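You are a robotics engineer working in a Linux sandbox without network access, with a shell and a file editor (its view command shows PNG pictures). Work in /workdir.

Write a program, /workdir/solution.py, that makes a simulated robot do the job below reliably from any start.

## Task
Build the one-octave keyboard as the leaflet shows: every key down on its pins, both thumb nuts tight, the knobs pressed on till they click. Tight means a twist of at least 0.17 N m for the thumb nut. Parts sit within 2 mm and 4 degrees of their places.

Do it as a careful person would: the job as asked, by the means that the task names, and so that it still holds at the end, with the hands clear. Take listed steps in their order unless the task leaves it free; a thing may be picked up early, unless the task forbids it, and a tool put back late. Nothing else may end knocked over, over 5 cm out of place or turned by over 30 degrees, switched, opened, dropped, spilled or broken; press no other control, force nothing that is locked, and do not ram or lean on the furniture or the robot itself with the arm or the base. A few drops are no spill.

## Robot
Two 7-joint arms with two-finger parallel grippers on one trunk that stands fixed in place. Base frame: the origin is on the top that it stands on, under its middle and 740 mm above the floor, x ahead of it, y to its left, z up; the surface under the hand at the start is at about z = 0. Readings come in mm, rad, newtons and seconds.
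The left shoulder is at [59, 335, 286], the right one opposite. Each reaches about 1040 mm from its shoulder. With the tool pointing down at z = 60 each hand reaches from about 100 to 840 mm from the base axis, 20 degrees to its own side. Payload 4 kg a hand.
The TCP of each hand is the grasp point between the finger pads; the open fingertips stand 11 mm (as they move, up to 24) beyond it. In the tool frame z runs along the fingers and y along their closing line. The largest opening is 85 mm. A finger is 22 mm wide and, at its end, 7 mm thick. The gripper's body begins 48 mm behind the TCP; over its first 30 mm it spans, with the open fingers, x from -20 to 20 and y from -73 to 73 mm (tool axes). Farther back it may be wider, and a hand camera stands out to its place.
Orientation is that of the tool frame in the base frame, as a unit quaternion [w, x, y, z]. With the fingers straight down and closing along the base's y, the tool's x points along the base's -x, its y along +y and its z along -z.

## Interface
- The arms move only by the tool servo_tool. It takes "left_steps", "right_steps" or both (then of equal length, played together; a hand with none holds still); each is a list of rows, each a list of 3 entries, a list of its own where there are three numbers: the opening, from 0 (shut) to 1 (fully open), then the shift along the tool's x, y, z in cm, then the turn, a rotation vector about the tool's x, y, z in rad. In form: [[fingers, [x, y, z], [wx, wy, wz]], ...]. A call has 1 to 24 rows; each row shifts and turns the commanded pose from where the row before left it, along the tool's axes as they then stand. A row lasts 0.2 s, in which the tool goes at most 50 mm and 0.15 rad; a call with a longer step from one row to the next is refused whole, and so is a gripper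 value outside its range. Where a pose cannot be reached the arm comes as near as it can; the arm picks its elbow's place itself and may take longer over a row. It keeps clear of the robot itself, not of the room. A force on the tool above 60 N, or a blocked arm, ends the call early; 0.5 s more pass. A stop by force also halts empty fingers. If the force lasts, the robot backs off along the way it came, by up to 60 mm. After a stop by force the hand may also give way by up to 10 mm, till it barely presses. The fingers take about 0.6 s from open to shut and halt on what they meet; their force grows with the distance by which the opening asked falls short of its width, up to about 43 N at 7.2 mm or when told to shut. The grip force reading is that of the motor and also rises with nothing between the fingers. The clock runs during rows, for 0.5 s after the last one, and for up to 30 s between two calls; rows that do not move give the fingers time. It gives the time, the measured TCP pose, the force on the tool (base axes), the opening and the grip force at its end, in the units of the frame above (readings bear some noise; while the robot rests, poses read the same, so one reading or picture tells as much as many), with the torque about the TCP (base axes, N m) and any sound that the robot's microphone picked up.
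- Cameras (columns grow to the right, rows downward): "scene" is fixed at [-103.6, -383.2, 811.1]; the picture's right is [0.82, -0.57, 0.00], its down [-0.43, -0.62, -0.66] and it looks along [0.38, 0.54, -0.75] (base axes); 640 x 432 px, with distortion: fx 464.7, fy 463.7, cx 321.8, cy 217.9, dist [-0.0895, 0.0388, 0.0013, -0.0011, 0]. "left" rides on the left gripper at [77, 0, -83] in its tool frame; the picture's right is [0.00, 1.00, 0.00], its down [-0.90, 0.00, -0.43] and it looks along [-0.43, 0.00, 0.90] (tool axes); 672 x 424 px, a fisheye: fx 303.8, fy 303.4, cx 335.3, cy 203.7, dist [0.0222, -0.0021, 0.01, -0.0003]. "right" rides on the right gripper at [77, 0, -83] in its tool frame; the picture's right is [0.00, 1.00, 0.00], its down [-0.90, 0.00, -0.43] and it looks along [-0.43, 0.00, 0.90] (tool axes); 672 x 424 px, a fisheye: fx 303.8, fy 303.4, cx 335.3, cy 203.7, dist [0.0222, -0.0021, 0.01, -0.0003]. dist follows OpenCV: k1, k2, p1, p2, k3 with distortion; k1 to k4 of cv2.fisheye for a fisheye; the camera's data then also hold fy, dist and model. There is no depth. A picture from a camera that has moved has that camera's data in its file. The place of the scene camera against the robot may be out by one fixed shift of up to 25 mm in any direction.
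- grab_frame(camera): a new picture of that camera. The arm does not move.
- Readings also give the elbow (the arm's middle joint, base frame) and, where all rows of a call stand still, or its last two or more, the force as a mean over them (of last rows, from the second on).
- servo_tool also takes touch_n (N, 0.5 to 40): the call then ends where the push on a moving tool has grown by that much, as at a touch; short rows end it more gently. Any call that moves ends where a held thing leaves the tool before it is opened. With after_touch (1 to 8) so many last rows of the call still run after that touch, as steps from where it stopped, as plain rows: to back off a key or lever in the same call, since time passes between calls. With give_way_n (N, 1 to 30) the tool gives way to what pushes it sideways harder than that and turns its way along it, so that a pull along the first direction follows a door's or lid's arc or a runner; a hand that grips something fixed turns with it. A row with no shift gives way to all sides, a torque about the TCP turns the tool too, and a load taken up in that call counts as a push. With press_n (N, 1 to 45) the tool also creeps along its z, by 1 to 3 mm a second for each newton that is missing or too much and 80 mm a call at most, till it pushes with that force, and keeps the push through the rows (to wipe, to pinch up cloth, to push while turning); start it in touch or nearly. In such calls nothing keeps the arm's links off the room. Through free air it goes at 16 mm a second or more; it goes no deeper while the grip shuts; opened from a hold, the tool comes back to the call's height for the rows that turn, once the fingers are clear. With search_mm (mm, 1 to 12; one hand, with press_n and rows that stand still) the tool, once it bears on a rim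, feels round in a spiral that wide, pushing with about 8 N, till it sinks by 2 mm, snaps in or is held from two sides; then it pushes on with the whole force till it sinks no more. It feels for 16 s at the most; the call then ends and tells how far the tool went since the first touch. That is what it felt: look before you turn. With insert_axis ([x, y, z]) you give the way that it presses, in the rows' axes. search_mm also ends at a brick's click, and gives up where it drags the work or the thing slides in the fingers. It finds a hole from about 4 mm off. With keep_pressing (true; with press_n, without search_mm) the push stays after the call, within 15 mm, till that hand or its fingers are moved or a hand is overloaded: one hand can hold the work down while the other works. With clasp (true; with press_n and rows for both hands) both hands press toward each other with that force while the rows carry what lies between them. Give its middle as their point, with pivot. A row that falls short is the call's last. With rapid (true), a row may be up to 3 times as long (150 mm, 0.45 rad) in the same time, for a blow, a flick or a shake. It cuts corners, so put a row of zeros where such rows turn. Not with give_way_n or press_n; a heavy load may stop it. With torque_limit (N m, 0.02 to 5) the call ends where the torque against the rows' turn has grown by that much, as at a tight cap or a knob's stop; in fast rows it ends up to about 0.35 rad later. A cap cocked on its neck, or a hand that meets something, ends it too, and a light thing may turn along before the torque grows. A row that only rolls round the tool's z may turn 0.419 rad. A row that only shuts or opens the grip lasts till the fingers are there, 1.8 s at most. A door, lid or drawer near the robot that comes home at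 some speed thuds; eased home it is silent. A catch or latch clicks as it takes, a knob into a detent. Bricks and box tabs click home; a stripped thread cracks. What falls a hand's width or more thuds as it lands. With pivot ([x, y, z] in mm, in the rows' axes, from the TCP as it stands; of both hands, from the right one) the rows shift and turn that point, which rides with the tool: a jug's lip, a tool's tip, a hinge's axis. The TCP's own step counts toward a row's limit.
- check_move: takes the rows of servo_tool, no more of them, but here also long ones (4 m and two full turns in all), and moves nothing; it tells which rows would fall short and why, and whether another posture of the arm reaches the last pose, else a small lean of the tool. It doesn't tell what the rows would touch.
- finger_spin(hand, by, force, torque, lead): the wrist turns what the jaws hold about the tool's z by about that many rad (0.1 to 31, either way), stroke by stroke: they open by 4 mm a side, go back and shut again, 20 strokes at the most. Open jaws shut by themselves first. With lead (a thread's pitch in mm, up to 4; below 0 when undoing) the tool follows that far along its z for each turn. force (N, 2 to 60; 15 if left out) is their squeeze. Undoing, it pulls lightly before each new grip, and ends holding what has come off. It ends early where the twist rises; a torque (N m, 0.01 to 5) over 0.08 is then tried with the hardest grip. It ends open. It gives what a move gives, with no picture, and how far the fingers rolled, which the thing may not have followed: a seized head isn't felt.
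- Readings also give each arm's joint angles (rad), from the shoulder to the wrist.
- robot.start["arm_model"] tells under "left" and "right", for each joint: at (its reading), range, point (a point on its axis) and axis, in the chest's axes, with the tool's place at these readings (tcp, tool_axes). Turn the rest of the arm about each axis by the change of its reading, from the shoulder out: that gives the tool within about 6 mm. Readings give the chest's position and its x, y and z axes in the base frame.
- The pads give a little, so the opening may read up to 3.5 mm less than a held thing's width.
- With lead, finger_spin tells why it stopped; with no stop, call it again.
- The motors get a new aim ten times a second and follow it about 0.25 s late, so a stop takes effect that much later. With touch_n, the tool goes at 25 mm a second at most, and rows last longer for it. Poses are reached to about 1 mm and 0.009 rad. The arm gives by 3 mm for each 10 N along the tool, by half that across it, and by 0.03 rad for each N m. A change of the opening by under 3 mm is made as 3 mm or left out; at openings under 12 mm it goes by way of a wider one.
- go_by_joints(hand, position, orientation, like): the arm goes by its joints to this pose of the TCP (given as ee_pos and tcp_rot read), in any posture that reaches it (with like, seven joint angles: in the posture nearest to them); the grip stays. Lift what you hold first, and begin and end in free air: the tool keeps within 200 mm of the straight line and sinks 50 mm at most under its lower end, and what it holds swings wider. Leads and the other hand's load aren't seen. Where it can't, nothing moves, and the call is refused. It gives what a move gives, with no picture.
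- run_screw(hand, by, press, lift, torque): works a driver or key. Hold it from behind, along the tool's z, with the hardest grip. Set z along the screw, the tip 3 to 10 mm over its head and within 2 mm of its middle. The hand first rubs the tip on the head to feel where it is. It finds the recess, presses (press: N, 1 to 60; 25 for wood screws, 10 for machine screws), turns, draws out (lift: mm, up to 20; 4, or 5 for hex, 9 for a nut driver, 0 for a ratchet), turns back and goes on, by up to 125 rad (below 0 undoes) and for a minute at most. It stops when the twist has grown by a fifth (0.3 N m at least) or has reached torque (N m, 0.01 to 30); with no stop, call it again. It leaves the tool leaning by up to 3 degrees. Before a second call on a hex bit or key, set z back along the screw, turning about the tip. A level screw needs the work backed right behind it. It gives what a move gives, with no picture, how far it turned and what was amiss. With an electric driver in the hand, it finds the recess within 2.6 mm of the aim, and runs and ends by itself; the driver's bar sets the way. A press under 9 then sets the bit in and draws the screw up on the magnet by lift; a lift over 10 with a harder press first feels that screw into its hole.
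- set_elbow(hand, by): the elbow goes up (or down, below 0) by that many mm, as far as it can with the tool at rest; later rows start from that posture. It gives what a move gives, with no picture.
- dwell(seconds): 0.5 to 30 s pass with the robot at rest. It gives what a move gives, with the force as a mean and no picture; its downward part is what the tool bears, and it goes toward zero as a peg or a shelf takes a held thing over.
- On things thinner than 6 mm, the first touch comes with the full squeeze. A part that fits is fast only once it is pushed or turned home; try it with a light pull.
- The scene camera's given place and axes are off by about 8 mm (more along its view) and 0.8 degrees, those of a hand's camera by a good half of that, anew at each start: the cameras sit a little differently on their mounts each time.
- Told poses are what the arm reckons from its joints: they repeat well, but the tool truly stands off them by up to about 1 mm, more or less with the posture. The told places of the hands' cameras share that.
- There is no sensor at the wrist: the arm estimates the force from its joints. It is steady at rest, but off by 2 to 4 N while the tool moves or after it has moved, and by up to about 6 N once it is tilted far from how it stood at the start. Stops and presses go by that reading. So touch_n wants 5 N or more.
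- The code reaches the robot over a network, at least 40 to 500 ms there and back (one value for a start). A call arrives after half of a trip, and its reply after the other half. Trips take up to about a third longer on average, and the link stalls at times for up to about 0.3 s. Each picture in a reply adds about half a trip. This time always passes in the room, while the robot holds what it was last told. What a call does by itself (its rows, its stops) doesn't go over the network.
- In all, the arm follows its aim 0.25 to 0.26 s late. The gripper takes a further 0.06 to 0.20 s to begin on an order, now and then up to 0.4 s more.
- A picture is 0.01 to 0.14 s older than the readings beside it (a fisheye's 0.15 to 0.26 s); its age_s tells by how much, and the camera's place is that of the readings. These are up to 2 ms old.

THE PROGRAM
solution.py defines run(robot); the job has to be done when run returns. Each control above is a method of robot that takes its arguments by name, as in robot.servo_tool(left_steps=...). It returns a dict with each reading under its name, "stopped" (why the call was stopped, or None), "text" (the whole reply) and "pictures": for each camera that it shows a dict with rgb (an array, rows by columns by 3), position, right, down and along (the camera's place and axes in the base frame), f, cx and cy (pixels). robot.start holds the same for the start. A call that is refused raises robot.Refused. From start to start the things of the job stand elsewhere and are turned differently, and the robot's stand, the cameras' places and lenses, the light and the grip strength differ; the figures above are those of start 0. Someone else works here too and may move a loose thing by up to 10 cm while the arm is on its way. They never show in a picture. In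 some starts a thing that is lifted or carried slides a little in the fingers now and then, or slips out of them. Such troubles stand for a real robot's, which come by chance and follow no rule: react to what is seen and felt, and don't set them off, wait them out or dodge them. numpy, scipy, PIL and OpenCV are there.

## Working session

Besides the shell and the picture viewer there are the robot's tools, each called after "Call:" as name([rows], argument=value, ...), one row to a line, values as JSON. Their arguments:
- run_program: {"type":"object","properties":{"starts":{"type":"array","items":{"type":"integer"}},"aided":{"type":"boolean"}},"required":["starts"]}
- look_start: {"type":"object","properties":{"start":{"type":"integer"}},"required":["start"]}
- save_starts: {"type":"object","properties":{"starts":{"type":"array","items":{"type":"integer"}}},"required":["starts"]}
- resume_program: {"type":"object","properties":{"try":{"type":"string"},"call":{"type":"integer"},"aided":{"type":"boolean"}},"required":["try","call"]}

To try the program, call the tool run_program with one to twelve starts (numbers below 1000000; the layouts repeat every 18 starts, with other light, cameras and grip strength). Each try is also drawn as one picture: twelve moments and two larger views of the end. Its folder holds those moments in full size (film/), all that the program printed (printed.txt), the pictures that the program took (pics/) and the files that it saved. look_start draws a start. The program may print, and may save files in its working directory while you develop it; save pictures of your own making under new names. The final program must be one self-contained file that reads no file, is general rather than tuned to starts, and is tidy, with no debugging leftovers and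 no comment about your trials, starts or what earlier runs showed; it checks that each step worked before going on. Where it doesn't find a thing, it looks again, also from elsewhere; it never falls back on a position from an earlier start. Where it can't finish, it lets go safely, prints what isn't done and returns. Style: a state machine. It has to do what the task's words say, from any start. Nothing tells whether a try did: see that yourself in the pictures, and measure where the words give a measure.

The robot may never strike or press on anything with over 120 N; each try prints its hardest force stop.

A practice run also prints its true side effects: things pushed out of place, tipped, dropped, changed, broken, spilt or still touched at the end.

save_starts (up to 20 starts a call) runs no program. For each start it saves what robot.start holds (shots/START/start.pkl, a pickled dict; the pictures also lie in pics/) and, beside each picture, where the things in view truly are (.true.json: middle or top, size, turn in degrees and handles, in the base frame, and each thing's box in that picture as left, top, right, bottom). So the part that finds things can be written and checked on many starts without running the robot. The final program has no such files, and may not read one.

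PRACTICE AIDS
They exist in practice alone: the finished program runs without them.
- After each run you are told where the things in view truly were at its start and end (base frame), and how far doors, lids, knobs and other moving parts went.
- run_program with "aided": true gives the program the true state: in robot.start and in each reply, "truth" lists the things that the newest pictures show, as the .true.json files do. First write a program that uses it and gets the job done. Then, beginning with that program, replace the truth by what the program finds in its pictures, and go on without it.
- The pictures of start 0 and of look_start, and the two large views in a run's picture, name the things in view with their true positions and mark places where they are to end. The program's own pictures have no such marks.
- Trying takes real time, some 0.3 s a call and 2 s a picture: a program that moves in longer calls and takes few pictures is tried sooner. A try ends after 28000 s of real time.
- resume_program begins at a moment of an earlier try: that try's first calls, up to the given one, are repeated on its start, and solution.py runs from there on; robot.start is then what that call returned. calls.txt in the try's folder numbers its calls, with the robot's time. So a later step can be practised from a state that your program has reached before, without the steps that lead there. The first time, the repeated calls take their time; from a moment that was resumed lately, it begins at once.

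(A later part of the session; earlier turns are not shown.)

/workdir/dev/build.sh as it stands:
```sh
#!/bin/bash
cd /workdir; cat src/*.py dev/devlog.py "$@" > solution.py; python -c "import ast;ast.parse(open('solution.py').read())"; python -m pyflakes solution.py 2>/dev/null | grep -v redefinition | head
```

```bash
cd /workdir && cat src/f_find.py src/g_plan.py dev/devlog.py
```

```text
# ---------------------------------------------------------------- finding things on the table

CELL, MAP_LOW, MAP_HIGH = 2.0, vec(-60, -840), vec(780, 840)
TABLE_TINT = (0.08, -0.36)


def ramp(value, start, end):
    return np.clip((value - start) / (end - start), 0, 1)


def disc(width):
    cells = 2 * round(width / CELL / 2) + 1
    return cv2.getStructuringElement(cv2.MORPH_ELLIPSE, (cells, cells))


def rectangle(x0, y0, x1, y1):
    return np.array([(x0, y0), (x1, y0), (x1, y1), (x0, y1)], float)


def circle(radius):
    angles = np.arange(24) * math.pi / 12
    return radius * np.c_[np.cos(angles), np.sin(angles)]


# How much a spot looks like a colour, from how much redder, bluer and brighter it is than the table.
COLOURS = {
    "white": lambda r, b, l: ramp(l, 0.12, 0.4) * ramp(np.hypot(r, b), 0.5, 0.3),
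    "black": lambda r, b, l: ramp(l, -0.25, -1.2) * ramp(np.hypot(r, b), 0.4, 0.2),
    "green": lambda r, b, l: ramp(r, -0.08, -0.22) * ramp(b, 0.3, 0.1),
    "red": lambda r, b, l: ramp(r, 0.3, 0.6) * ramp(b, -0.5, -0.3),
    "yellow": lambda r, b, l: ramp(b, -0.3, -0.7) * ramp(r, 0.65, 0.45),
    "orange": lambda r, b, l: ramp(r, 0.15, 0.45) * ramp(b, 0.0, -0.3),
}


def even_patches(tones, usable, width):
    """Numbers the patches of even tone that are at least so wide; 0 is no patch."""
    rough = cv2.morphologyEx(cv2.GaussianBlur(tones, (0, 0), 1), cv2.MORPH_GRADIENT, disc(6)).max(2)
    even = cv2.morphologyEx((usable & (rough < 0.12)).astype(np.uint8), cv2.MORPH_OPEN, disc(width))
    return cv2.connectedComponents(even)[1]


def touching(patches, spots):
    return np.isin(patches, patches[spots]) & (patches > 0)


def spread(tones, where):
    """Fills a map smoothly from the given cells."""
    sums = np.dstack([tones * where[..., None], where]).astype(np.float32)
    small = cv2.resize(sums, None, fx=0.25, fy=0.25, interpolation=cv2.INTER_AREA)
    sums = sum(cv2.GaussianBlur(small, (0, 0), width) / width ** 2 for width in (1.5, 5, 15, 45)) + 1e-12
    return cv2.resize(sums[..., :3] / sums[..., 3:], tones.shape[1::-1])


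class TopView:
    """Pictures laid over each other as if seen from straight above."""

    def __init__(self, views):
        self.views = views
        self.grid = np.stack(np.meshgrid(*map(np.arange, MAP_LOW, MAP_HIGH, (CELL, CELL))), -1)
        self.layers = {}
        tones, seen = self.fused(0)
        self.patches = even_patches(tones, seen & (norm(tones[..., :2] - TABLE_TINT) < 0.25), 16)
        wide = cv2.erode((self.patches > 0).astype(np.uint8), disc(48), borderValue=0) > 0
        self.table = spread(tones, touching(self.patches, wide))

    def points(self, z):
        return np.dstack([self.grid, np.full(self.grid.shape[:2], z)])

    def fused(self, z):
        """The tones of whatever lies at this height, and where the pictures show any."""
        if z not in self.layers:
            points, total, weights = self.points(z), 0, 1e-9
            for view in self.views:
                tones = view.sample(view.project(points), view.tones)
                weight = (tones[..., 3:] * unit(points - view.camera.p)[..., 2:] ** 6).astype(np.float32)
                total, weights = total + weight * tones[..., :3], weights + weight
            self.layers[z] = total / weights, weights[..., 0] > 0.03
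        return self.layers[z]

    def colour(self, name, z):
        tones, seen = self.fused(z)
        return (COLOURS[name](*cv2.split(tones - self.table)) * seen).astype(np.float32)

    def search(self, pattern, turns, least):
        """Poses of the spots that look like the pattern, best first.

        A pattern lists a colour, a height, the outlines that have it and the width of a rim that has not.
        """
        maps = [self.colour(name, z) for name, z, _, _ in pattern]
        half = int(max(norm(outline).max() + rim for _, _, outlines, rim in pattern for outline in outlines) / CELL) + 2
        best, best_yaw = np.zeros((2, *maps[0].shape), np.float32)
        for yaw in np.arange(turns) * 2 * math.pi / turns:
            score = 0
            for layer, (_, _, outlines, rim) in zip(maps, pattern):
                fine = np.zeros((4 * (2 * half + 1),) * 2, np.uint8)
                for outline in outlines:
                    corners = 4 * (outline @ rot((0, 0, yaw))[:2, :2].T / CELL + half) + 1.5
                    cv2.fillPoly(fine, [np.round(corners * 16).astype(np.int32)], 255, shift=4)
                inside = cv2.resize(fine, None, fx=0.25, fy=0.25, interpolation=cv2.INTER_AREA) / np.float32(255)
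                around = cv2.dilate(inside, disc(2 * rim)) - inside
                score += cv2.filter2D(layer, -1, inside / inside.sum() - around / around.sum(),
                                      borderType=cv2.BORDER_CONSTANT) / len(pattern)
            best_yaw[score > best] = yaw
            best = np.maximum(best, score)
        peaks = (best == cv2.dilate(best, disc(20))) & (best > least)
        order = np.argsort(-best[peaks])
        return [Pose.flat(*place, 0, yaw) for place, yaw in zip(self.grid[peaks][order], best_yaw[peaks][order])]

    def clutter(self, known):
        """How high unknown things may stand on each cell: up to where a picture shows bare table behind."""
        ground = self.points(0)
        parts = np.any([covers(shape, pose, ground) for shape, pose in known], 0).astype(np.uint8)
        distance = CELL * cv2.distanceTransform(1 - parts, cv2.DIST_L2, 5)
        table = touching(self.patches, (distance > 12) & (distance < 30)) & (distance > 12)
        expected, masks = spread(self.fused(0)[0], table), []
        for view in self.views:
            tones = view.sample(view.project(ground), view.tones)
            off = tones[..., :3] - expected
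            alike = (tones[..., 3] > 0.99) & (norm(off[..., :2]) < 0.13) & (off[..., 2] > -0.5) & (off[..., 2] < 0.25)
            patches = even_patches(tones[..., :3], alike, 6)
            bare = touching(patches, (table | (distance < 20)) & (abs(off[..., 2]) < 0.15))
            masks.append(cv2.dilate(bare.astype(np.uint8), disc(6)))
        heights, hidden = np.zeros(parts.shape, np.float32), distance > 14
        for z in range(0, 300, 10):
            for view, mask in zip(self.views, masks):
                scale = 1 - z / view.camera.p[2]
                if scale > 0.2:
                    shift = (1 - scale) * (view.camera.p[:2] - MAP_LOW) / CELL
                    hidden &= cv2.warpAffine(mask, np.c_[np.eye(2) * scale, shift], parts.shape[::-1]) == 0
            heights[hidden] = z + 10
        return cv2.morphologyEx(heights, cv2.MORPH_OPEN, disc(16))


@dataclass(eq=False)
class Thing:
    """A loose part and where it lies."""
    kind: Kind
    pose: Pose
    merit: float = 1.0
    shunned: list = field(default_factory=list)     # grips that met something


HALF_TURN = Pose.flat(0, 0, 0, math.pi)
LEAST_MERIT = 0.25
# the kinds that one pattern finds, the pattern, its least score and the height that they lie at
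FAMILIES = [([PANEL_KIND], [("green", 23, [rectangle(-111, -29, 111, 29)], 12)], 0.5, 17),
            (WHITE_KINDS, [("white", 16, [rectangle(-8, -64, 8, 64)], 10)], 0.35, 0),
            ([NUT_KIND], [("yellow", 16, [circle(11.8)], 8)], 0.45, 0),
            ([KNOB_KIND], [("white", 16, [circle(6.5)], 6), ("orange", 16, [circle(11)], 8)], 0.22, 0),
            ([BLACK_KIND], [("black", 23, [rectangle(-7, -39, 7, 39)], 16)], 0.25, 0)]


def case_pattern(placed):
    """The case from above, with the steps that are done."""
    keys = [step.seat.p[0] for step in placed if step.kind in WHITE_KINDS]
    bare = max(keys) + PITCH / 2 if keys else -94
    covered = any(step.kind is PANEL_KIND for step in placed)
    pattern = [("green", 47, [rectangle(-111, 26, 111, 84)], 12) if covered else
               ("black", 40, [rectangle(-94, 49, 94, 83)], 12)]
    if keys:
        pattern.append(("white", 33, [rectangle(-94, -82, bare, -37)], 12))
    if bare < 60:
        for colour, stripes in (("red", ((-70, -50), (-30, -14), (26, 46))), ("green", ((-83, -70), (-50, -30), (-14, 26)))):
            pattern.append((colour, 16, [rectangle(bare, front, 94, rear) for front, rear in stripes], 12))
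    return pattern


def best_views(views, point, count=5):
    seeing = [view for view in views if view.inside(view.project(point), 20) and not view.behind_hand(point[None])[0]]
    return sorted(seeing, key=lambda view: norm(view.camera.p - point))[:count]


def covers(shape, pose, points, margin=0.0):
    """Which points lie over the shape or within a margin of it."""
    local = pose.inv()(points)[..., None, :2]
    return ((local > shape.blocks[:, 0, :2] - margin) & (local < shape.blocks[:, 1, :2] + margin)).all(-1).any(-1)


def identify(views, kinds, guess, others):
    """Which of the kinds lies near the guess, and which way round."""
    doubt = vec(4, 4, 0, 0, 0, 0 if kinds[0].round else 5 / kinds[0].shape.blocks.max())
    options = []
    for kind in kinds:
        for start in (guess,) if kind.round else (guess, guess @ HALF_TURN):
            start = scan_shape(views, kind.shape, start, doubt, others, 800 // len(kinds))
            fit = fit_shape(views, kind.shape, start, (2, 2, 0.7, 0.002, 0.002, 0.04), (4, 3, 2), others)
            options.append(Thing(kind, fit.pose, merit(views, kind.shape, fit.pose, others)))
    return max(options, key=lambda thing: thing.merit)


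def find_things(top, wanted, fixed):
    """The loose parts of the wanted kinds; fixed lists the shapes and poses of what else is known."""
    things = []
    for kinds, pattern, least, z in FAMILIES:
        count = sum(kind in kinds for kind in wanted)
        known, found = fixed + [(thing.kind.shape, thing.pose) for thing in things], []
        hits = top.search(pattern, 1 if kinds[0].round else 90, least) if count else []
        hits = [hit.raised(z) for hit in hits if not any(covers(shape, pose, hit.p, 5) for shape, pose in known)]
        for guess in hits[:2 * count + 8]:
            views = best_views(top.views, guess.p)
            if len(views) > 1 and sum(thing.merit > 0.45 for thing in found) < count:
                found.append(identify(views, kinds, guess, known))
                found.sort(key=lambda thing: -thing.merit)
                found = [thing for i, thing in enumerate(found) if thing.merit > LEAST_MERIT
                         and not any(covers(other.kind.shape, other.pose, thing.pose.p, 5) for other in found[:i])]
        things += found[:count]
    return things


def fit_held(view, kind, guess, tool):
    """Where a part is in the fingers. It can slide and turn between the pads, but not across them."""
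    closing = abs(guess.R.T @ tool.R[:, 1])

    def doubt(slide, turn):
        return np.r_[0.3 + slide * (1 - closing) * (1, 1, 0.6), 0.003 + turn * closing]
    start = scan_shape([view], kind.shape, guess, doubt(3, 0.04) * (1, 1, 1, 1, 1, 0))
    wide = fit_shape([view], kind.shape, guess, doubt(5, 0.08), (4, 3, 2, 2), start=start)
    narrow = fit_shape([view], kind.shape, guess, doubt(0.8, 0.002 if kind.round else 0.012), (5, 3, 2, 2))
    return wide if wide.support > narrow.support + 0.06 else narrow


# ---------------------------------------------------------------- planning

PITCHES = (0, 0.25, -0.25, 0.5, -0.5, 0.75, -0.75)
LOOK_HEIGHT, HOVER_HEIGHT = 55.0, 5.0


def lattice(low, high, spacing):
    axes = [np.linspace(a, b, 1 + math.ceil((b - a) / spacing)) for a, b in zip(low, high)]
    return np.stack(np.meshgrid(*axes), -1).reshape(-1, 3)


@lru_cache
def hand_points(gap):
    """Points (tool frame) that fill the gripper, its camera and the wrist."""
    spacings = (7, 9, 18, 24) * 2
    parts = [lattice(low + 1, high - 1, spacing) for (low, high), spacing in zip(hand_blocks(gap), spacings)]
    wrist = lattice((-45, -45, -WRIST_LENGTH), (45, 45, -130), 30)
    return np.vstack(parts + [lattice((40, -25, -125), (102, 25, -72), 25), wrist[norm(wrist[:, :2]) < 50]])


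def pinch(x, y, low, yaw, pitch, gap):
    """The tool pose that has the fingertips around this spot and no lower than low."""
    tool = hand_pose(0, 0, 0, yaw, pitch)
    corner = tool((11 * np.sign(pitch), 0, tip_reach(gap)))
    spot = tool((8 * np.sign(pitch), 0, tip_reach(gap)))
    return tool.shifted((x - spot[0], y - spot[1], low - corner[2]))


def depth_in(shape, pose, points):
    """How deep each point lies in the shape; negative outside."""
    local = pose.inv()(points)[:, None]
    return np.minimum(local - shape.blocks[:, 0], shape.blocks[:, 1] - local).min(2).max(1)


class Room:
    """What stands on the table: a map of heights for unknown things, and the shapes of the known."""

    def __init__(self, heights=None):
        self.heights = np.zeros((1, 1), np.float32) if heights is None else heights
        self.widened = cv2.dilate(self.heights, disc(24))

    def crowding(self, points, known):
        """Grows with every point that lies in something, and a little with every one that comes near."""
        column, row = np.clip((points[:, :2] - MAP_LOW) / CELL, 0, vec(*self.heights.shape[::-1]) - 1).astype(int).T
        cost = sum(weight * (ramp(heights[row, column] - points[:, 2], -2, 15) * (heights[row, column] > 0)).sum()
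                   for heights, weight in ((self.heights, 0.15), (self.widened, 0.03)))
        for shape, pose in known:
            near = (points[:, 2] < pose.p[2] + shape.blocks.max(axis=(0, 1))[2] + 25)
            near &= norm(points[:, :2] - pose.p[:2]) < norm(abs(shape.blocks[..., :2]).max(axis=(0, 1))) + 10
            if near.any():
                depth = depth_in(shape, pose, points[near])
                cost += 0.5 * (depth > 0).sum() + 0.05 * ramp(depth, -4, 0).sum()
        return cost


def plan_route(arm, room, known, start, goal, swings, body, height):
    """The least crowded way up, across and down for a body of points in the tool's frame."""
    def attempt(level, leave, arrive):
        lifted = [arm.within_reach(pose.raised(level - pose.p[2])) if pose.p[2] < level - 3 else pose
                  for pose in (start, goal)]
        aside = [pose if shift is None else arm.within_reach(pose.shifted(shift))
                 for pose, shift in zip(lifted, (leave, arrive))]
        across = arm.path([lifted[0], *aside, lifted[1]], *swings, 1)
        crowding = room.crowding(np.vstack([pose(body) for pose in across]) - (0, 0, 12), known)
        path = (arm.path([start, lifted[0]], swings[0], swings[0], 0) + across
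                + arm.path([lifted[1], goal], swings[1], swings[1], 0))
        return crowding + 0.03 * len(path) + 0.004 * (level - height), crowding, (level, leave, arrive), path
    shifts = [reach * vec(math.cos(a), math.sin(a), 0) for reach in (70, 150) for a in (2.2, math.pi, -2.2)]
    best = attempt(height, None, None)
    for which, choices in ((0, height + vec(20, 40, 70, 110)), (1, shifts), (2, shifts), (0, height + vec(0, 20, 40, 70))):
        if best[1] > 0.05:
            tries = [attempt(*best[2][:which], choice, *best[2][which + 1:]) for choice in choices]
            best = min([best] + tries, key=lambda option: option[0])
    return best[3]


def strain(arm, tool):
    """How near a pose comes to the arm's limits; infinite beyond them."""
    span, swing = arm.span(tool), arm.swing(tool)
    if not (NEAREST < span < FARTHEST and -0.05 < swing < 5.85) or arm.polar(tool.p)[0] < 115:
        return math.inf
    return ramp(span, NEAREST + 25, NEAREST) + ramp(span, FARTHEST - 30, FARTHEST) + 1.5 * ramp(abs(swing - 2.9), 2.5, 2.95)


@dataclass(eq=False)
class Grasp:
    """One way to take a thing to its seat."""
    arm: Arm
    thing: Thing
    grip: Pose          # the tool in the thing's frame
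    yaw: float
    pitch: float
    width: float
    opening: float
    seat: Pose = None
    release: float = 0.0    # how high over the seat the fingers have to let go
    cost: float = 0.0


def grasps(arm, thing, room, known):
    """The ways in which the arm can take the thing, each with its cost."""
    kind = thing.kind
    yaws = np.arange(12) * math.pi / 6 if kind.round else vec(0, math.pi) + (1 - kind.across) * math.pi / 2
    for (rank, (x, y, low, width)), yaw, pitch in product(enumerate(kind.holds), yaws, PITCHES):
        grip = pinch(x, y, low, yaw, pitch, width)
        tool = thing.pose @ grip
        cost = 0.3 * rank + (30 if kind is PANEL_KIND else 4) * abs(pitch) + strain(arm, tool)
        cost += 8 * sum(norm(grip.twist_to(other) * (1, 1, 1, 20, 20, 20)) < 8 for other in thing.shunned)
        if cost < math.inf:
            crowding, opening = min((room.crowding(tool(hand_points(width + spare)), known) + toll, width + spare)
                                    for spare, toll in ((14, 0), (8, 0.4)))
            yield Grasp(arm, thing, grip, yaw, pitch, width, opening, cost=cost + crowding)


def seatings(grasp, seat, built, case, room, known):
    """The grasp with each way to set its thing on the seat (case frame)."""
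    arm, kind = grasp.arm, grasp.thing.kind
    if kind is NUT_KIND and grasp.pitch:
        return
    for turn in np.arange(8) * math.pi / 4 if kind.round else (0,):
        turned = seat @ Pose.flat(0, 0, 0, turn)
        tool = case @ turned @ grasp.grip
        cost = strain(arm, tool) + 0.1 * abs(arm.swing(tool) - arm.swing(grasp.thing.pose @ grasp.grip))
        if cost < math.inf:
            points = tool(hand_points(grasp.width + 4))
            low = points[points[:, 2] < 75]
            clear = [lift for lift in np.arange(0, kind.caught - 1, 1.0)
                     if max(depth_in(shape, case, low + (0, 0, lift)).max() for shape in (built, PINS)) < 0.3]
            if clear:
                cost += 0.05 * clear[0] + room.crowding(points + (0, 0, clear[0]), known)
                yield replace(grasp, seat=turned, release=clear[0], cost=grasp.cost + cost)


def cargo_points(kind, held, gap):
    """The hand with what it holds."""
    return np.vstack([hand_points(gap)] + [held(lattice(low, high, 12)) for low, high in kind.shape.blocks])


# ---- dev only: logging
import builtins, pickle, time
_log = open('log.txt', 'w')
np.set_printoptions(precision=2, suppress=True, linewidth=200)
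def log(*a):
    builtins.print(*a, file=_log, flush=True)
def desc(p): return '%s yaw %.2f rv %s' % (p.p, math.degrees(p.yaw), np.round((p.R.T @ Z)[:2] * 1e3))
def tw(a, b): return a.twist_to(b) * [1, 1, 1, 1e3, 1e3, 1e3]
def extra(r):
    return [l[:230] for l in r['text'].split('\n') if not l.startswith(('left_', 'right_', 'chest', 'clock', 'truth', 'left joints allow', 'right joints allow'))]
_N = dict(views=0, calls=0)
class _Spy:
    def __init__(self, robot): self._r = robot; self.start = robot.start; self.Refused = robot.Refused
    def __getattr__(self, name):
        f = getattr(self._r, name)
        def call(**k):
            _N['calls'] += 1
            try: r = f(**k)
            except self.Refused as e:
                log('#%d' % _N['calls'], name, 'REFUSED', str(e)[:300]); raise
            if name == 'check_move':
                if 'short' in r['text']: log('#%d' % _N['calls'], 'check', r['text'][:260])
            elif name != 'grab_frame':
                s = k.get('hand') or ('left' if 'left_steps' in k else 'right')
                o = {a: b for a, b in k.items() if not a.endswith('_steps') and a != 'hand'}
                log('#%d' % _N['calls'], s[0], name if name != 'servo_tool' else '%d rows' % len(k[s + '_steps']), o or '', 't=%.1f' % r['clock'], r[s + '_ee_pos'], 'F', r[s + '_contact_force'], 'gap %.1f/%.0f' % (r[s + '_finger_gap'], r[s + '_grip_force']), 'J', np.round(r[s + '_joint angles'], 1), extra(r) or '')
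            return r
        return call
_look = Arm.look
def _saving_look(self):
    pic = self.robot.grab_frame(camera=self.side)["pictures"][self.side]
    name = 'v%03d' % _N['views']; _N['views'] += 1
    pickle.dump(dict(pic=pic, p=self.tool.p, R=self.tool.R, gap=self.gap, side=self.side, mount=CAMERA_MOUNT.twist_to(self.mount)), open(name + '.pkl', 'wb'))
    log('#%d' % _N['calls'], 'look', name)
    return View(pic, self.tool, self.mount, self.gap)
Arm.look = _saving_look
def _fmt(a):
    if isinstance(a, Pose): return desc(a)
    if isinstance(a, Thing): return '<%s%s %s m%.2f>' % (a.kind.name, WHITE_KINDS.index(a.kind) if a.kind in WHITE_KINDS else '', desc(a.pose), a.merit)
    if isinstance(a, Grasp): return '%s %s grip %s yaw %.2f pitch %.2f open %.0f rel %.0f cost %.2f' % (a.arm.side, _fmt(a.thing), a.grip.p, a.yaw, a.pitch, a.opening, a.release, a.cost)
    if isinstance(a, (list, tuple)): return '[' + (',\n    ' if a and isinstance(a[0], Thing) else ', ').join(_fmt(x) for x in a) + ']'
    if isinstance(a, np.ndarray) and a.shape == (6,): return str(a * [1, 1, 1, 1e3, 1e3, 1e3])
    if isinstance(a, (float, np.floating)): return '%.2f' % a
    return str(a)
def note(*a): log('  >>', *[_fmt(x) for x in a])
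def print(*a):
    log('!!', *a); builtins.print(*a)
def _dump(job, name):
    P = lambda p: None if p is None else (p.p, p.R)
    KINDS = WHITE_KINDS + [BLACK_KIND, PANEL_KIND, NUT_KIND, KNOB_KIND]
    pickle.dump(dict(case=P(job.case), held=P(job.held), done=len(job.done), mounts={a.side: CAMERA_MOUNT.twist_to(a.mount) for a in job.arms},
        things=[(KINDS.index(t.kind), *P(t.pose)) for t in job.things], seat=P(job.grasp.seat) if job.grasp else None, calls=_N['calls'], views=_N['views']), _states)
    _states.flush()
    if name == 'choose' and job.room is not _N.get('room'):
        _N['room'] = job.room; np.save('room%d.npy' % _N['calls'], job.room.heights.astype(np.uint16))
_states = open('states.pkl', 'wb')
def _run(robot):
    job = Job(robot); state = job.start; t0 = time.time()
    while state:
        log('== %s (%d done) real %.0f cpu %.0f' % (state.__name__, len(job.done), time.time() - t0, time.process_time())); _dump(job, state.__name__)
        if len(job.done) >= STOP_AFTER and state.__name__ == 'choose': break
        state = state()
STOP_AFTER = 99
def run(robot):
    _run(_Spy(robot))
```

Call:
run_program(starts=[0,1,4,5], aided=true)

```text
start 0: the program ran to its end; ended at 209 s after 138 calls; force stops 0; side effects: none; picture: runs/010_start0/film.png
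truly, at the start (base frame, mm): keyboard case middle [330.0, 80.0, 30.0], turned -90.0 degrees; white piano key middle [313.0, -132.0, 8.0], turned -95.0 degrees; white piano key middle [148.0, 150.0, 8.0], turned 83.0 degrees; white piano key middle [252.0, 407.0, 8.0], turned -103.0 degrees; white piano key middle [340.0, -255.0, 8.0], turned -88.0 degrees; white piano key middle [191.0, -133.0, 8.0], turned 8.0 degrees; white piano key middle [268.0, 335.0, 8.0], turned -95.0 degrees; white piano key middle [337.0, -195.0, 8.0], turned -87.0 degrees; white piano key middle [197.0, 259.0, 8.0], turned -117.0 degrees; black piano key middle [539.0, 406.0, 14.0], turned 96.0 degrees; black piano key middle [347.0, 256.0, 14.0], turned -118.0 degrees; black piano key middle [473.0, 219.0, 14.0], turned -109.0 degrees; black piano key middle [451.0, 325.0, 14.0], turned -102.0 degrees; black piano key middle [397.0, 460.0, 14.0], turned -166.0 degrees; top panel middle [468.0, 55.0, 16.0], turned -94.0 degrees; thumb nut middle [436.0, -260.0, 7.0], turned 3.0 degrees
truly, at the end (base frame, mm): keyboard case middle [330.0, 80.0, 30.0], turned -90.0 degrees; white piano key middle [312.0, 162.0, 25.0], turned -90.0 degrees; white piano key middle [148.0, 150.0, 8.0], turned 83.0 degrees; white piano key middle [252.0, 407.0, 8.0], turned -103.0 degrees; white piano key middle [340.0, -255.0, 8.0], turned -88.0 degrees; white piano key middle [312.0, 139.0, 25.0], turned -90.0 degrees; white piano key middle [268.0, 335.0, 8.0], turned -95.0 degrees; white piano key middle [313.0, 115.0, 25.0], turned -90.0 degrees; white piano key middle [197.0, 259.0, 8.0], turned -117.0 degrees; black piano key middle [539.0, 406.0, 14.0], turned 96.0 degrees; black piano key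 middle [347.0, 256.0, 14.0], turned -118.0 degrees; black piano key middle [473.0, 219.0, 14.0], turned -109.0 degrees; black piano key middle [451.0, 325.0, 14.0], turned -102.0 degrees; black piano key middle [397.0, 460.0, 14.0], turned -166.0 degrees; top panel middle [468.0, 55.0, 16.0], turned -94.0 degrees; thumb nut middle [436.0, -260.0, 7.0], turned 3.0 degrees

start 1: the program ran to its end; ended at 230 s after 139 calls; force stops 0; side effects: none; picture: runs/010_start1/film.png
truly, at the start (base frame, mm): keyboard case middle [330.0, 80.0, 30.0], turned -90.0 degrees; white piano key middle [388.0, -84.0, 8.0], turned 115.0 degrees; white piano key middle [160.0, 211.0, 8.0], turned 92.0 degrees; white piano key middle [159.0, 400.0, 8.0], turned -97.0 degrees; white piano key middle [269.0, -238.0, 8.0], turned -94.0 degrees; white piano key middle [148.0, -6.0, 8.0], turned -71.0 degrees; white piano key middle [317.0, 350.0, 8.0], turned -84.0 degrees; white piano key middle [180.0, -158.0, 8.0], turned -92.0 degrees; white piano key middle [232.0, 270.0, 8.0], turned -83.0 degrees; black piano key middle [591.0, 359.0, 14.0], turned -106.0 degrees; black piano key middle [448.0, 253.0, 14.0], turned 76.0 degrees; black piano key middle [579.0, 429.0, 14.0], turned 63.0 degrees; black piano key middle [400.0, 448.0, 14.0], turned -151.0 degrees; black piano key middle [475.0, 352.0, 14.0], turned -157.0 degrees; top panel middle [487.0, 82.0, 16.0], turned -91.0 degrees; thumb nut middle [593.0, -215.0, 7.0], turned 10.0 degrees
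truly, at the end (base frame, mm): keyboard case middle [330.0, 80.0, 30.0], turned -90.0 degrees; white piano key middle [313.0, 162.0, 25.0], turned -90.0 degrees; white piano key middle [160.0, 211.0, 8.0], turned 92.0 degrees; white piano key middle [159.0, 400.0, 8.0], turned -97.0 degrees; white piano key middle [269.0, -238.0, 8.0], turned -94.0 degrees; white piano key middle [148.0, -6.0, 8.0], turned -71.0 degrees; white piano key middle [312.0, 139.0, 25.0], turned -90.0 degrees; white piano key middle [313.0, 115.0, 25.0], turned -90.0 degrees; white piano key middle [232.0, 270.0, 8.0], turned -83.0 degrees; black piano key middle [591.0, 359.0, 14.0], turned -106.0 degrees; black piano key middle [448.0, 253.0, 14.0], turned 76.0 degrees; black piano key middle [579.0, 429.0, 14.0], turned 63.0 degrees; black piano key middle [400.0, 448.0, 14.0], turned -151.0 degrees; black piano key middle [475.0, 352.0, 14.0], turned -157.0 degrees; top panel middle [487.0, 82.0, 16.0], turned -91.0 degrees; thumb nut middle [593.0, -215.0, 7.0], turned 10.0 degrees

start 4: the program ran to its end; ended at 210 s after 139 calls; force stops 0; side effects: none; picture: runs/010_start4/film.png
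truly, at the start (base frame, mm): keyboard case middle [332.0, -23.0, 30.0], turned -87.0 degrees; white piano key middle [337.0, -192.0, 8.0], turned -80.0 degrees; white piano key middle [271.0, 123.0, 8.0], turned 91.0 degrees; white piano key middle [306.0, 289.0, 8.0], turned -90.0 degrees; white piano key middle [231.0, -333.0, 8.0], turned -82.0 degrees; white piano key middle [169.0, 45.0, 8.0], turned -171.0 degrees; white piano key middle [313.0, 235.0, 8.0], turned -90.0 degrees; white piano key middle [320.0, -272.0, 8.0], turned -79.0 degrees; white piano key middle [247.0, 183.0, 8.0], turned -86.0 degrees; black piano key middle [555.0, 267.0, 14.0], turned 100.0 degrees; black piano key middle [470.0, 219.0, 14.0], turned -76.0 degrees; black piano key middle [135.0, 231.0, 14.0], turned -35.0 degrees; black piano key middle [488.0, 341.0, 14.0], turned 130.0 degrees; black piano key middle [383.0, 364.0, 14.0], turned -18.0 degrees; top panel middle [478.0, -7.0, 16.0], turned -86.0 degrees; thumb nut middle [472.0, -357.0, 7.0], turned 71.0 degrees
truly, at the end (base frame, mm): keyboard case middle [332.0, -23.0, 30.0], turned -87.0 degrees; white piano key middle [310.0, 58.0, 25.0], turned -87.0 degrees; white piano key middle [271.0, 123.0, 8.0], turned 91.0 degrees; white piano key middle [306.0, 289.0, 8.0], turned -90.0 degrees; white piano key middle [231.0, -333.0, 8.0], turned -82.0 degrees; white piano key middle [169.0, 45.0, 8.0], turned -171.0 degrees; white piano key middle [311.0, 34.0, 25.0], turned -87.0 degrees; white piano key middle [312.0, 10.0, 25.0], turned -87.0 degrees; white piano key middle [247.0, 183.0, 8.0], turned -86.0 degrees; black piano key middle [470.0, 219.0, 14.0], turned -76.0 degrees; black piano key middle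 [135.0, 231.0, 14.0], turned -35.0 degrees; black piano key middle [488.0, 341.0, 14.0], turned 130.0 degrees; black piano key middle [383.0, 364.0, 14.0], turned -18.0 degrees; top panel middle [478.0, -7.0, 16.0], turned -86.0 degrees; thumb nut middle [472.0, -357.0, 7.0], turned 71.0 degrees; thumb nut middle [464.0, -302.0, 7.0], turned 140.0 degrees

start 5: the program ran to its end; ended at 211 s after 141 calls; force stops 0; side effects: none; picture: runs/010_start5/film.png
truly, at the start (base frame, mm): keyboard case middle [342.0, -24.0, 30.0], turned -86.0 degrees; white piano key middle [325.0, -224.0, 8.0], turned -89.0 degrees; white piano key middle [312.0, 141.0, 8.0], turned -89.0 degrees; white piano key middle [234.0, 295.0, 8.0], turned 108.0 degrees; white piano key middle [224.0, -348.0, 8.0], turned -100.0 degrees; white piano key middle [327.0, -179.0, 8.0], turned -89.0 degrees; white piano key middle [150.0, 72.0, 8.0], turned -160.0 degrees; white piano key middle [196.0, -289.0, 8.0], turned -85.0 degrees; white piano key middle [285.0, 206.0, 8.0], turned -92.0 degrees; black piano key middle [459.0, 123.0, 14.0], turned -93.0 degrees; black piano key middle [432.0, 200.0, 14.0], turned -87.0 degrees; black piano key middle [477.0, 238.0, 14.0], turned 88.0 degrees; black piano key middle [626.0, 289.0, 14.0], turned 131.0 degrees; black piano key middle [399.0, 315.0, 14.0], turned -112.0 degrees; top panel middle [487.0, -22.0, 16.0], turned -90.0 degrees; thumb nut middle [428.0, -181.0, 7.0], turned -42.0 degrees
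truly, at the end (base frame, mm): keyboard case middle [342.0, -24.0, 30.0], turned -86.0 degrees; white piano key middle [319.0, 56.0, 25.0], turned -86.0 degrees; white piano key middle [312.0, 141.0, 8.0], turned -89.0 degrees; white piano key middle [234.0, 295.0, 8.0], turned 108.0 degrees; white piano key middle [224.0, -348.0, 8.0], turned -100.0 degrees; white piano key middle [320.0, 33.0, 25.0], turned -86.0 degrees; white piano key middle [150.0, 72.0, 8.0], turned -160.0 degrees; white piano key middle [322.0, 9.0, 25.0], turned -86.0 degrees; white piano key middle [285.0, 206.0, 8.0], turned -92.0 degrees; black piano key middle [459.0, 123.0, 14.0], turned -93.0 degrees; black piano key middle [432.0, 200.0, 14.0], turned -87.0 degrees; black piano key middle [477.0, 238.0, 14.0], turned 88.0 degrees; black piano key middle [399.0, 315.0, 14.0], turned -112.0 degrees; top panel middle [487.0, -22.0, 16.0], turned -90.0 degrees; thumb nut middle [428.0, -181.0, 7.0], turned -42.0 degrees; thumb nut middle [451.0, -285.0, 7.0], turned -81.0 degrees
```

```bash
cd /workdir && grep -n -v "^#" runs/010_start0/log.txt | cut -c1-220 | grep -v "^[0-9]*:    <" | head -90; sed -n '/== approach/,/== choose/p' runs/010_start0/log.txt | head -50 | cut -c1-230; dev/build.sh
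```

```text
1:== start (0 done) real 0 cpu 0
2:== survey (0 done) real 0 cpu 0
25:== calibrate (0 done) real 69 cpu 1
32:  >> right calibrated 0.83 [330.6   79.89   0.2 ] yaw -90.06 rv [2. 3.] [ 74.27   1.01 -77.85] yaw 89.60 rv [   0. -428.]
41:  >> left calibrated 0.86 [329.92  80.17   0.16] yaw -89.94 rv [2. 2.] [ 77.99  -2.2  -81.49] yaw 90.10 rv [  -6. -437.]
42:== take_stock (0 done) real 160 cpu 18
43:  >> things [<panel [467.63  54.59  17.09] yaw -93.76 rv [-1.  1.] m0.57>,
62:== choose (0 done) real 215 cpu 48
63:  >> chosen white key C left <white key0 [ 313.79 -130.29    1.4 ] yaw -94.70 rv [0. 0.] m0.75> grip [-2.8  15.   32.96] yaw 1.57 pitch 0.00 open 31 rel 0 cost 0.04
64:== approach (0 done) real 245 cpu 49
68:  >> seen <white key0 [ 312.79 -131.49    0.39] yaw -94.63 rv [ 0. -0.] m0.87> [ 1.28 -0.9  -1.01 -0.43 -0.    1.13]
69:== grip (0 done) real 255 cpu 50
76:== carry (0 done) real 264 cpu 50
79:== align (0 done) real 272 cpu 50
81:  >> held [ 0.02  0.28 -0.49  8.52  0.02  0.7 ] 0.99 0.84 case [ 0.31 -0.07 -0.34 -0.27  0.4  -1.51] 0.83 535
82:== insert (0 done) real 273 cpu 50
88:  >> inserted 0.62 [ 0.12  0.41 -0.    4.73  3.8  -7.15] [-1.3  1.3 -0.1]
89:== release (0 done) real 283 cpu 50
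91:== press (0 done) real 285 cpu 50
96:  >> pressed 9 0.01 [-0.8 -0.4  0.5] 
98:== check (0 done) real 295 cpu 50
102:  >> checked [-0.1  -0.13  1.08 -7.27 -2.23  5.1 ] 0.96 0.75
103:== choose (1 done) real 300 cpu 50
104:  >> chosen white key D left <white key1 [ 192.15 -132.49    0.65] yaw 8.03 rv [0. 0.] m0.60> grip [ 0.   15.   33.06] yaw 1.57 pitch 0.00 open 25 rel 2 cost 0.34
105:== approach (1 done) real 303 cpu 51
108:  >> seen <white key1 [ 191.38 -132.52    0.19] yaw 8.05 rv [0. 0.] m0.88> [-0.77  0.08 -0.46  0.01 -0.01  0.31]
109:== grip (1 done) real 310 cpu 51
114:== carry (1 done) real 318 cpu 51
117:== align (1 done) real 328 cpu 52
119:  >> held [-0.02 -0.02 -0.36  9.26 -0.03 -0.92] 0.99 0.85 case [-0.34 -0.15  0.07 -0.27  0.27  0.02] 0.87 560
120:== insert (1 done) real 330 cpu 52
126:  >> inserted 1.74 [-0.56  0.01 -0.01 -2.92  1.46 -5.52] [ 0.4  0.5 -1. ]
127:== release (1 done) real 341 cpu 52
129:== press (1 done) real 342 cpu 52
134:  >> pressed 9 -0.21 [ 0.3  0.2 -0.3] 
136:== check (1 done) real 352 cpu 52
140:  >> checked [0.08 0.04 0.23 1.88 1.05 5.41] 0.99 0.77
141:== choose (2 done) real 357 cpu 52
142:  >> chosen white key E left <white key2 [ 337.68 -194.38    0.47] yaw -86.43 rv [1. 0.] m0.78> grip [ 2.8  15.   32.96] yaw 1.57 pitch 0.00 open 31 rel 2 cost 0.14
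143:== approach (2 done) real 359 cpu 52
146:  >> seen <white key2 [ 336.94 -194.83    0.17] yaw -86.52 rv [1. 0.] m0.86> [ 0.41 -0.76 -0.3   0.08 -0.   -1.63]
147:== grip (2 done) real 365 cpu 53
154:== carry (2 done) real 374 cpu 53
157:== align (2 done) real 384 cpu 53
159:  >> held [-0.07  0.21 -0.35  8.64 -0.08 -1.13] 0.98 0.83 case [ 0.2  -0.08  0.    0.06 -0.36 -0.32] 0.90 637
160:== insert (2 done) real 386 cpu 53
166:  >> inserted 1.21 [-0.14 -0.06 -0.   -1.25  0.8   0.38] [0.7 0.4 0.1]
167:== release (2 done) real 397 cpu 53
169:== press (2 done) real 399 cpu 53
174:  >> pressed 9 -0.33 [-1.   0.4  0.1] 
176:== check (2 done) real 410 cpu 53
180:  >> checked [ 0.24  0.59  0.6  -2.47  5.57  0.78] 0.99 0.80
181:== choose (3 done) real 414 cpu 53
== approach (0 done) real 245 cpu 49
#58 l 24 rows  t=114.7 [325.2, -105.9, 126.9] F [-0.9, 1.2, -0.7] gap 31.2/0 J [ 0.6  0.8 -0.8  1.5  0.7  1.1  1.4] 
#59 l 5 rows  t=116.3 [328.5, -127.6, 88.5] F [0.1, -0.4, -0.2] gap 31.2/0 J [ 0.6  0.9 -0.8  1.5  0.7  1.1  1.6] 
#60 look v016
  >> seen <white key0 [ 312.79 -131.49    0.39] yaw -94.63 rv [ 0. -0.] m0.87> [ 1.28 -0.9  -1.01 -0.43 -0.    1.13]
== grip (0 done) real 255 cpu 50
#61 l 2 rows {'touch_n': 9} t=118.9 [327.9, -129.9, 53.7] F [-0.1, 1.1, -0.2] gap 31.2/0 J [ 0.6  1.  -0.8  1.5  0.8  1.   1.6] 
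#62 l 2 rows {'touch_n': 9} t=120.4 [328.7, -129.8, 36.7] F [-0.7, 0.6, -1.8] gap 31.2/0 J [ 0.6  1.  -0.8  1.5  0.8  1.   1.6] 
#63 l 2 rows {'touch_n': 9} t=121.4 [328.2, -130.2, 32.8] F [-0.5, 0.5, -1.4] gap 31.2/0 J [ 0.6  1.  -0.8  1.5  0.8  1.   1.6] 
#64 l 2 rows {'touch_n': 9} t=122.4 [328.2, -130.3, 33.1] F [-0.6, 0.3, -1.4] gap 31.2/0 J [ 0.6  1.  -0.8  1.5  0.8  1.   1.6] 
#65 l 2 rows {'touch_n': 9} t=123.3 [327.4, -129.8, 34.2] F [-0.3, 0.4, -1.5] gap 31.2/0 J [ 0.6  1.  -0.8  1.5  0.8  1.   1.6] 
#66 l 1 rows  t=124.5 [327.5, -129.8, 34.2] F [-0.2, 0.5, -1.3] gap 16.8/42 J [ 0.6  1.  -0.8  1.5  0.8  1.   1.6] 
== carry (0 done) real 264 cpu 50
#68 l 10 rows  t=127.3 [327.4, 166.1, 83.5] F [-0.9, -0.1, -1.3] gap 16.8/43 J [-0.1  0.6 -0.9  2.2  0.8  0.7  1.8] 
#69 l 3 rows {'touch_n': 9} t=128.5 [325.6, 164.5, 78.4] F [0.2, 0.2, -0.7] gap 16.8/43 J [-0.1  0.6 -0.9  2.2  0.8  0.6  1.7] 
== align (0 done) real 272 cpu 50
#70 look v017
  >> held [ 0.02  0.28 -0.49  8.52  0.02  0.7 ] 0.99 0.84 case [ 0.31 -0.07 -0.34 -0.27  0.4  -1.51] 0.83 535
== insert (0 done) real 273 cpu 50
#71 l 2 rows {'touch_n': 9} t=129.7 [326.9, 164.8, 74.5] F [-0.4, 0.7, -0.4] gap 16.8/43 J [-0.1  0.6 -0.9  2.2  0.8  0.7  1.7] 
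#72 l 2 rows {'touch_n': 9} t=130.7 [326.2, 165.5, 75.7] F [-0.6, 0.4, -0.6] gap 16.8/42 J [-0.1  0.6 -0.9  2.2  0.8  0.7  1.7] 
#73 l 2 rows {'touch_n': 9} t=131.7 [325.5, 165.1, 74.5] F [-0.5, -0.1, -0.6] gap 16.8/43 J [-0.1  0.6 -0.9  2.2  0.8  0.6  1.7] 
#74 l 2 rows {'touch_n': 9} t=132.9 [326.4, 164.6, 64.6] F [-0.5, 1.3, -0.8] gap 16.8/43 J [-0.1  0.6 -0.9  2.2  0.9  0.6  1.7] 
#75 l 6 rows {'touch_n': 9} t=134.7 [326.0, 165.4, 51.7] F [-1.3, 1.3, -0.1] gap 16.8/43 J [-0.   0.7 -0.8  2.3  0.9  0.6  1.7] 
  >> inserted 0.62 [ 0.12  0.41 -0.    4.73  3.8  -7.15] [-1.3  1.3 -0.1]
== release (0 done) real 283 cpu 50
#76 l 1 rows  t=135.7 [326.0, 165.3, 51.6] F [-1.2, 0.8, 0.0] gap 21.6/0 J [-0.   0.7 -0.8  2.3  0.9  0.6  1.7] 
== press (0 done) real 285 cpu 50
#77 l 1 rows  t=136.5 [326.2, 165.3, 73.3] F [0.0, -0.1, 0.0] gap 21.6/0 J [-0.1  0.6 -0.9  2.2  0.8  0.6  1.7] 
#78 l 1 rows  t=137.6 [325.9, 165.4, 73.2] F [0.0, -0.2, -0.3] gap 0.0/35 J [-0.1  0.6 -0.9  2.2  0.8  0.6  1.7] 
#79 l 2 rows  t=138.6 [319.3, 164.8, 66.7] F [0.2, -0.2, 0.9] gap 0.0/34 J [-0.1  0.6 -0.9  2.3  0.9  0.6  1.7] 
#80 l 10 rows {'touch_n': 9} t=140.6 [320.0, 164.8, 57.0] F [-0.8, -0.4, 0.5] gap 0.0/33 J [-0.   0.6 -0.8  2.3  0.9  0.6  1.6] ["stopped in row 7 (left hand): the force on the tool changed by as much as was asked; the commanded p
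  >> pressed 9 0.01 [-0.8 -0.4  0.5] 
#81 l 1 rows  t=141.4 [319.5, 165.2, 66.8] F [-0.1, 0.1, -0.8] gap 0.0/34 J [-0.1  0.6 -0.9  2.3  0.9  0.6  1.7] 
== check (0 done) real 295 cpu 50
#82 l 1 rows  t=142.3 [319.4, 164.8, 105.3] F [0.7, -0.3, -1.0] gap 0.0/35 J [-0.2  0.6 -1.   2.2  0.7  0.7  1.8] 
#83 l 5 rows  t=144.3 [319.4, 164.9, 105.0] F [0.7, -0.3, -1.0] gap 40.0/0 J [-0.2  0.6 -1.   2.2  0.7  0.7  1.8] 
#84 look v018
  >> checked [-0.1  -0.13  1.08 -7.27 -2.23  5.1 ] 0.96 0.75
== choose (1 done) real 300 cpu 50
== approach (1 done) real 303 cpu 51
#87 l 17 rows  t=149.8 [188.8, -117.0, 88.0] F [0.3, -0.1, -0.1] gap 24.8/0 J [ 1.   0.7 -0.4  1.7  0.4  0.8 -0.2] 
#88 look v019
  >> seen <white key1 [ 191.38 -132.52    0.19] yaw 8.05 rv [0. 0.] m0.88> [-0.77  0.08 -0.46  0.01 -0.01  0.31]
== grip (1 done) real 310 cpu 51
#89 l 2 rows {'touch_n': 9} t=152.4 [189.3, -117.7, 52.8] F [-0.1, -0.4, 0.0] gap 24.8/0 J [ 1.   0.7 -0.4  1.8  0.4  0.7 -0.2] 
#90 l 2 rows {'touch_n': 9} t=153.9 [189.4, -117.5, 36.3] F [-0.3, 0.6, -1.6] gap 24.8/0 J [ 1.   0.8 -0.4  1.8  0.4  0.7 -0.2] 
#91 l 2 rows {'touch_n': 9} t=154.9 [189.3, -117.4, 33.1] F [-0.3, 0.1, -0.8] gap 24.8/0 J [ 1.   0.8 -0.4  1.8  0.4  0.7 -0.2] 
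#92 l 1 rows  t=155.8 [189.3, -117.5, 33.2] F [-0.6, 0.0, -0.9] gap 11.2/42 J [ 1.   0.8 -0.4  1.8  0.4  0.7 -0.2] 
== carry (1 done) real 318 cpu 51
```

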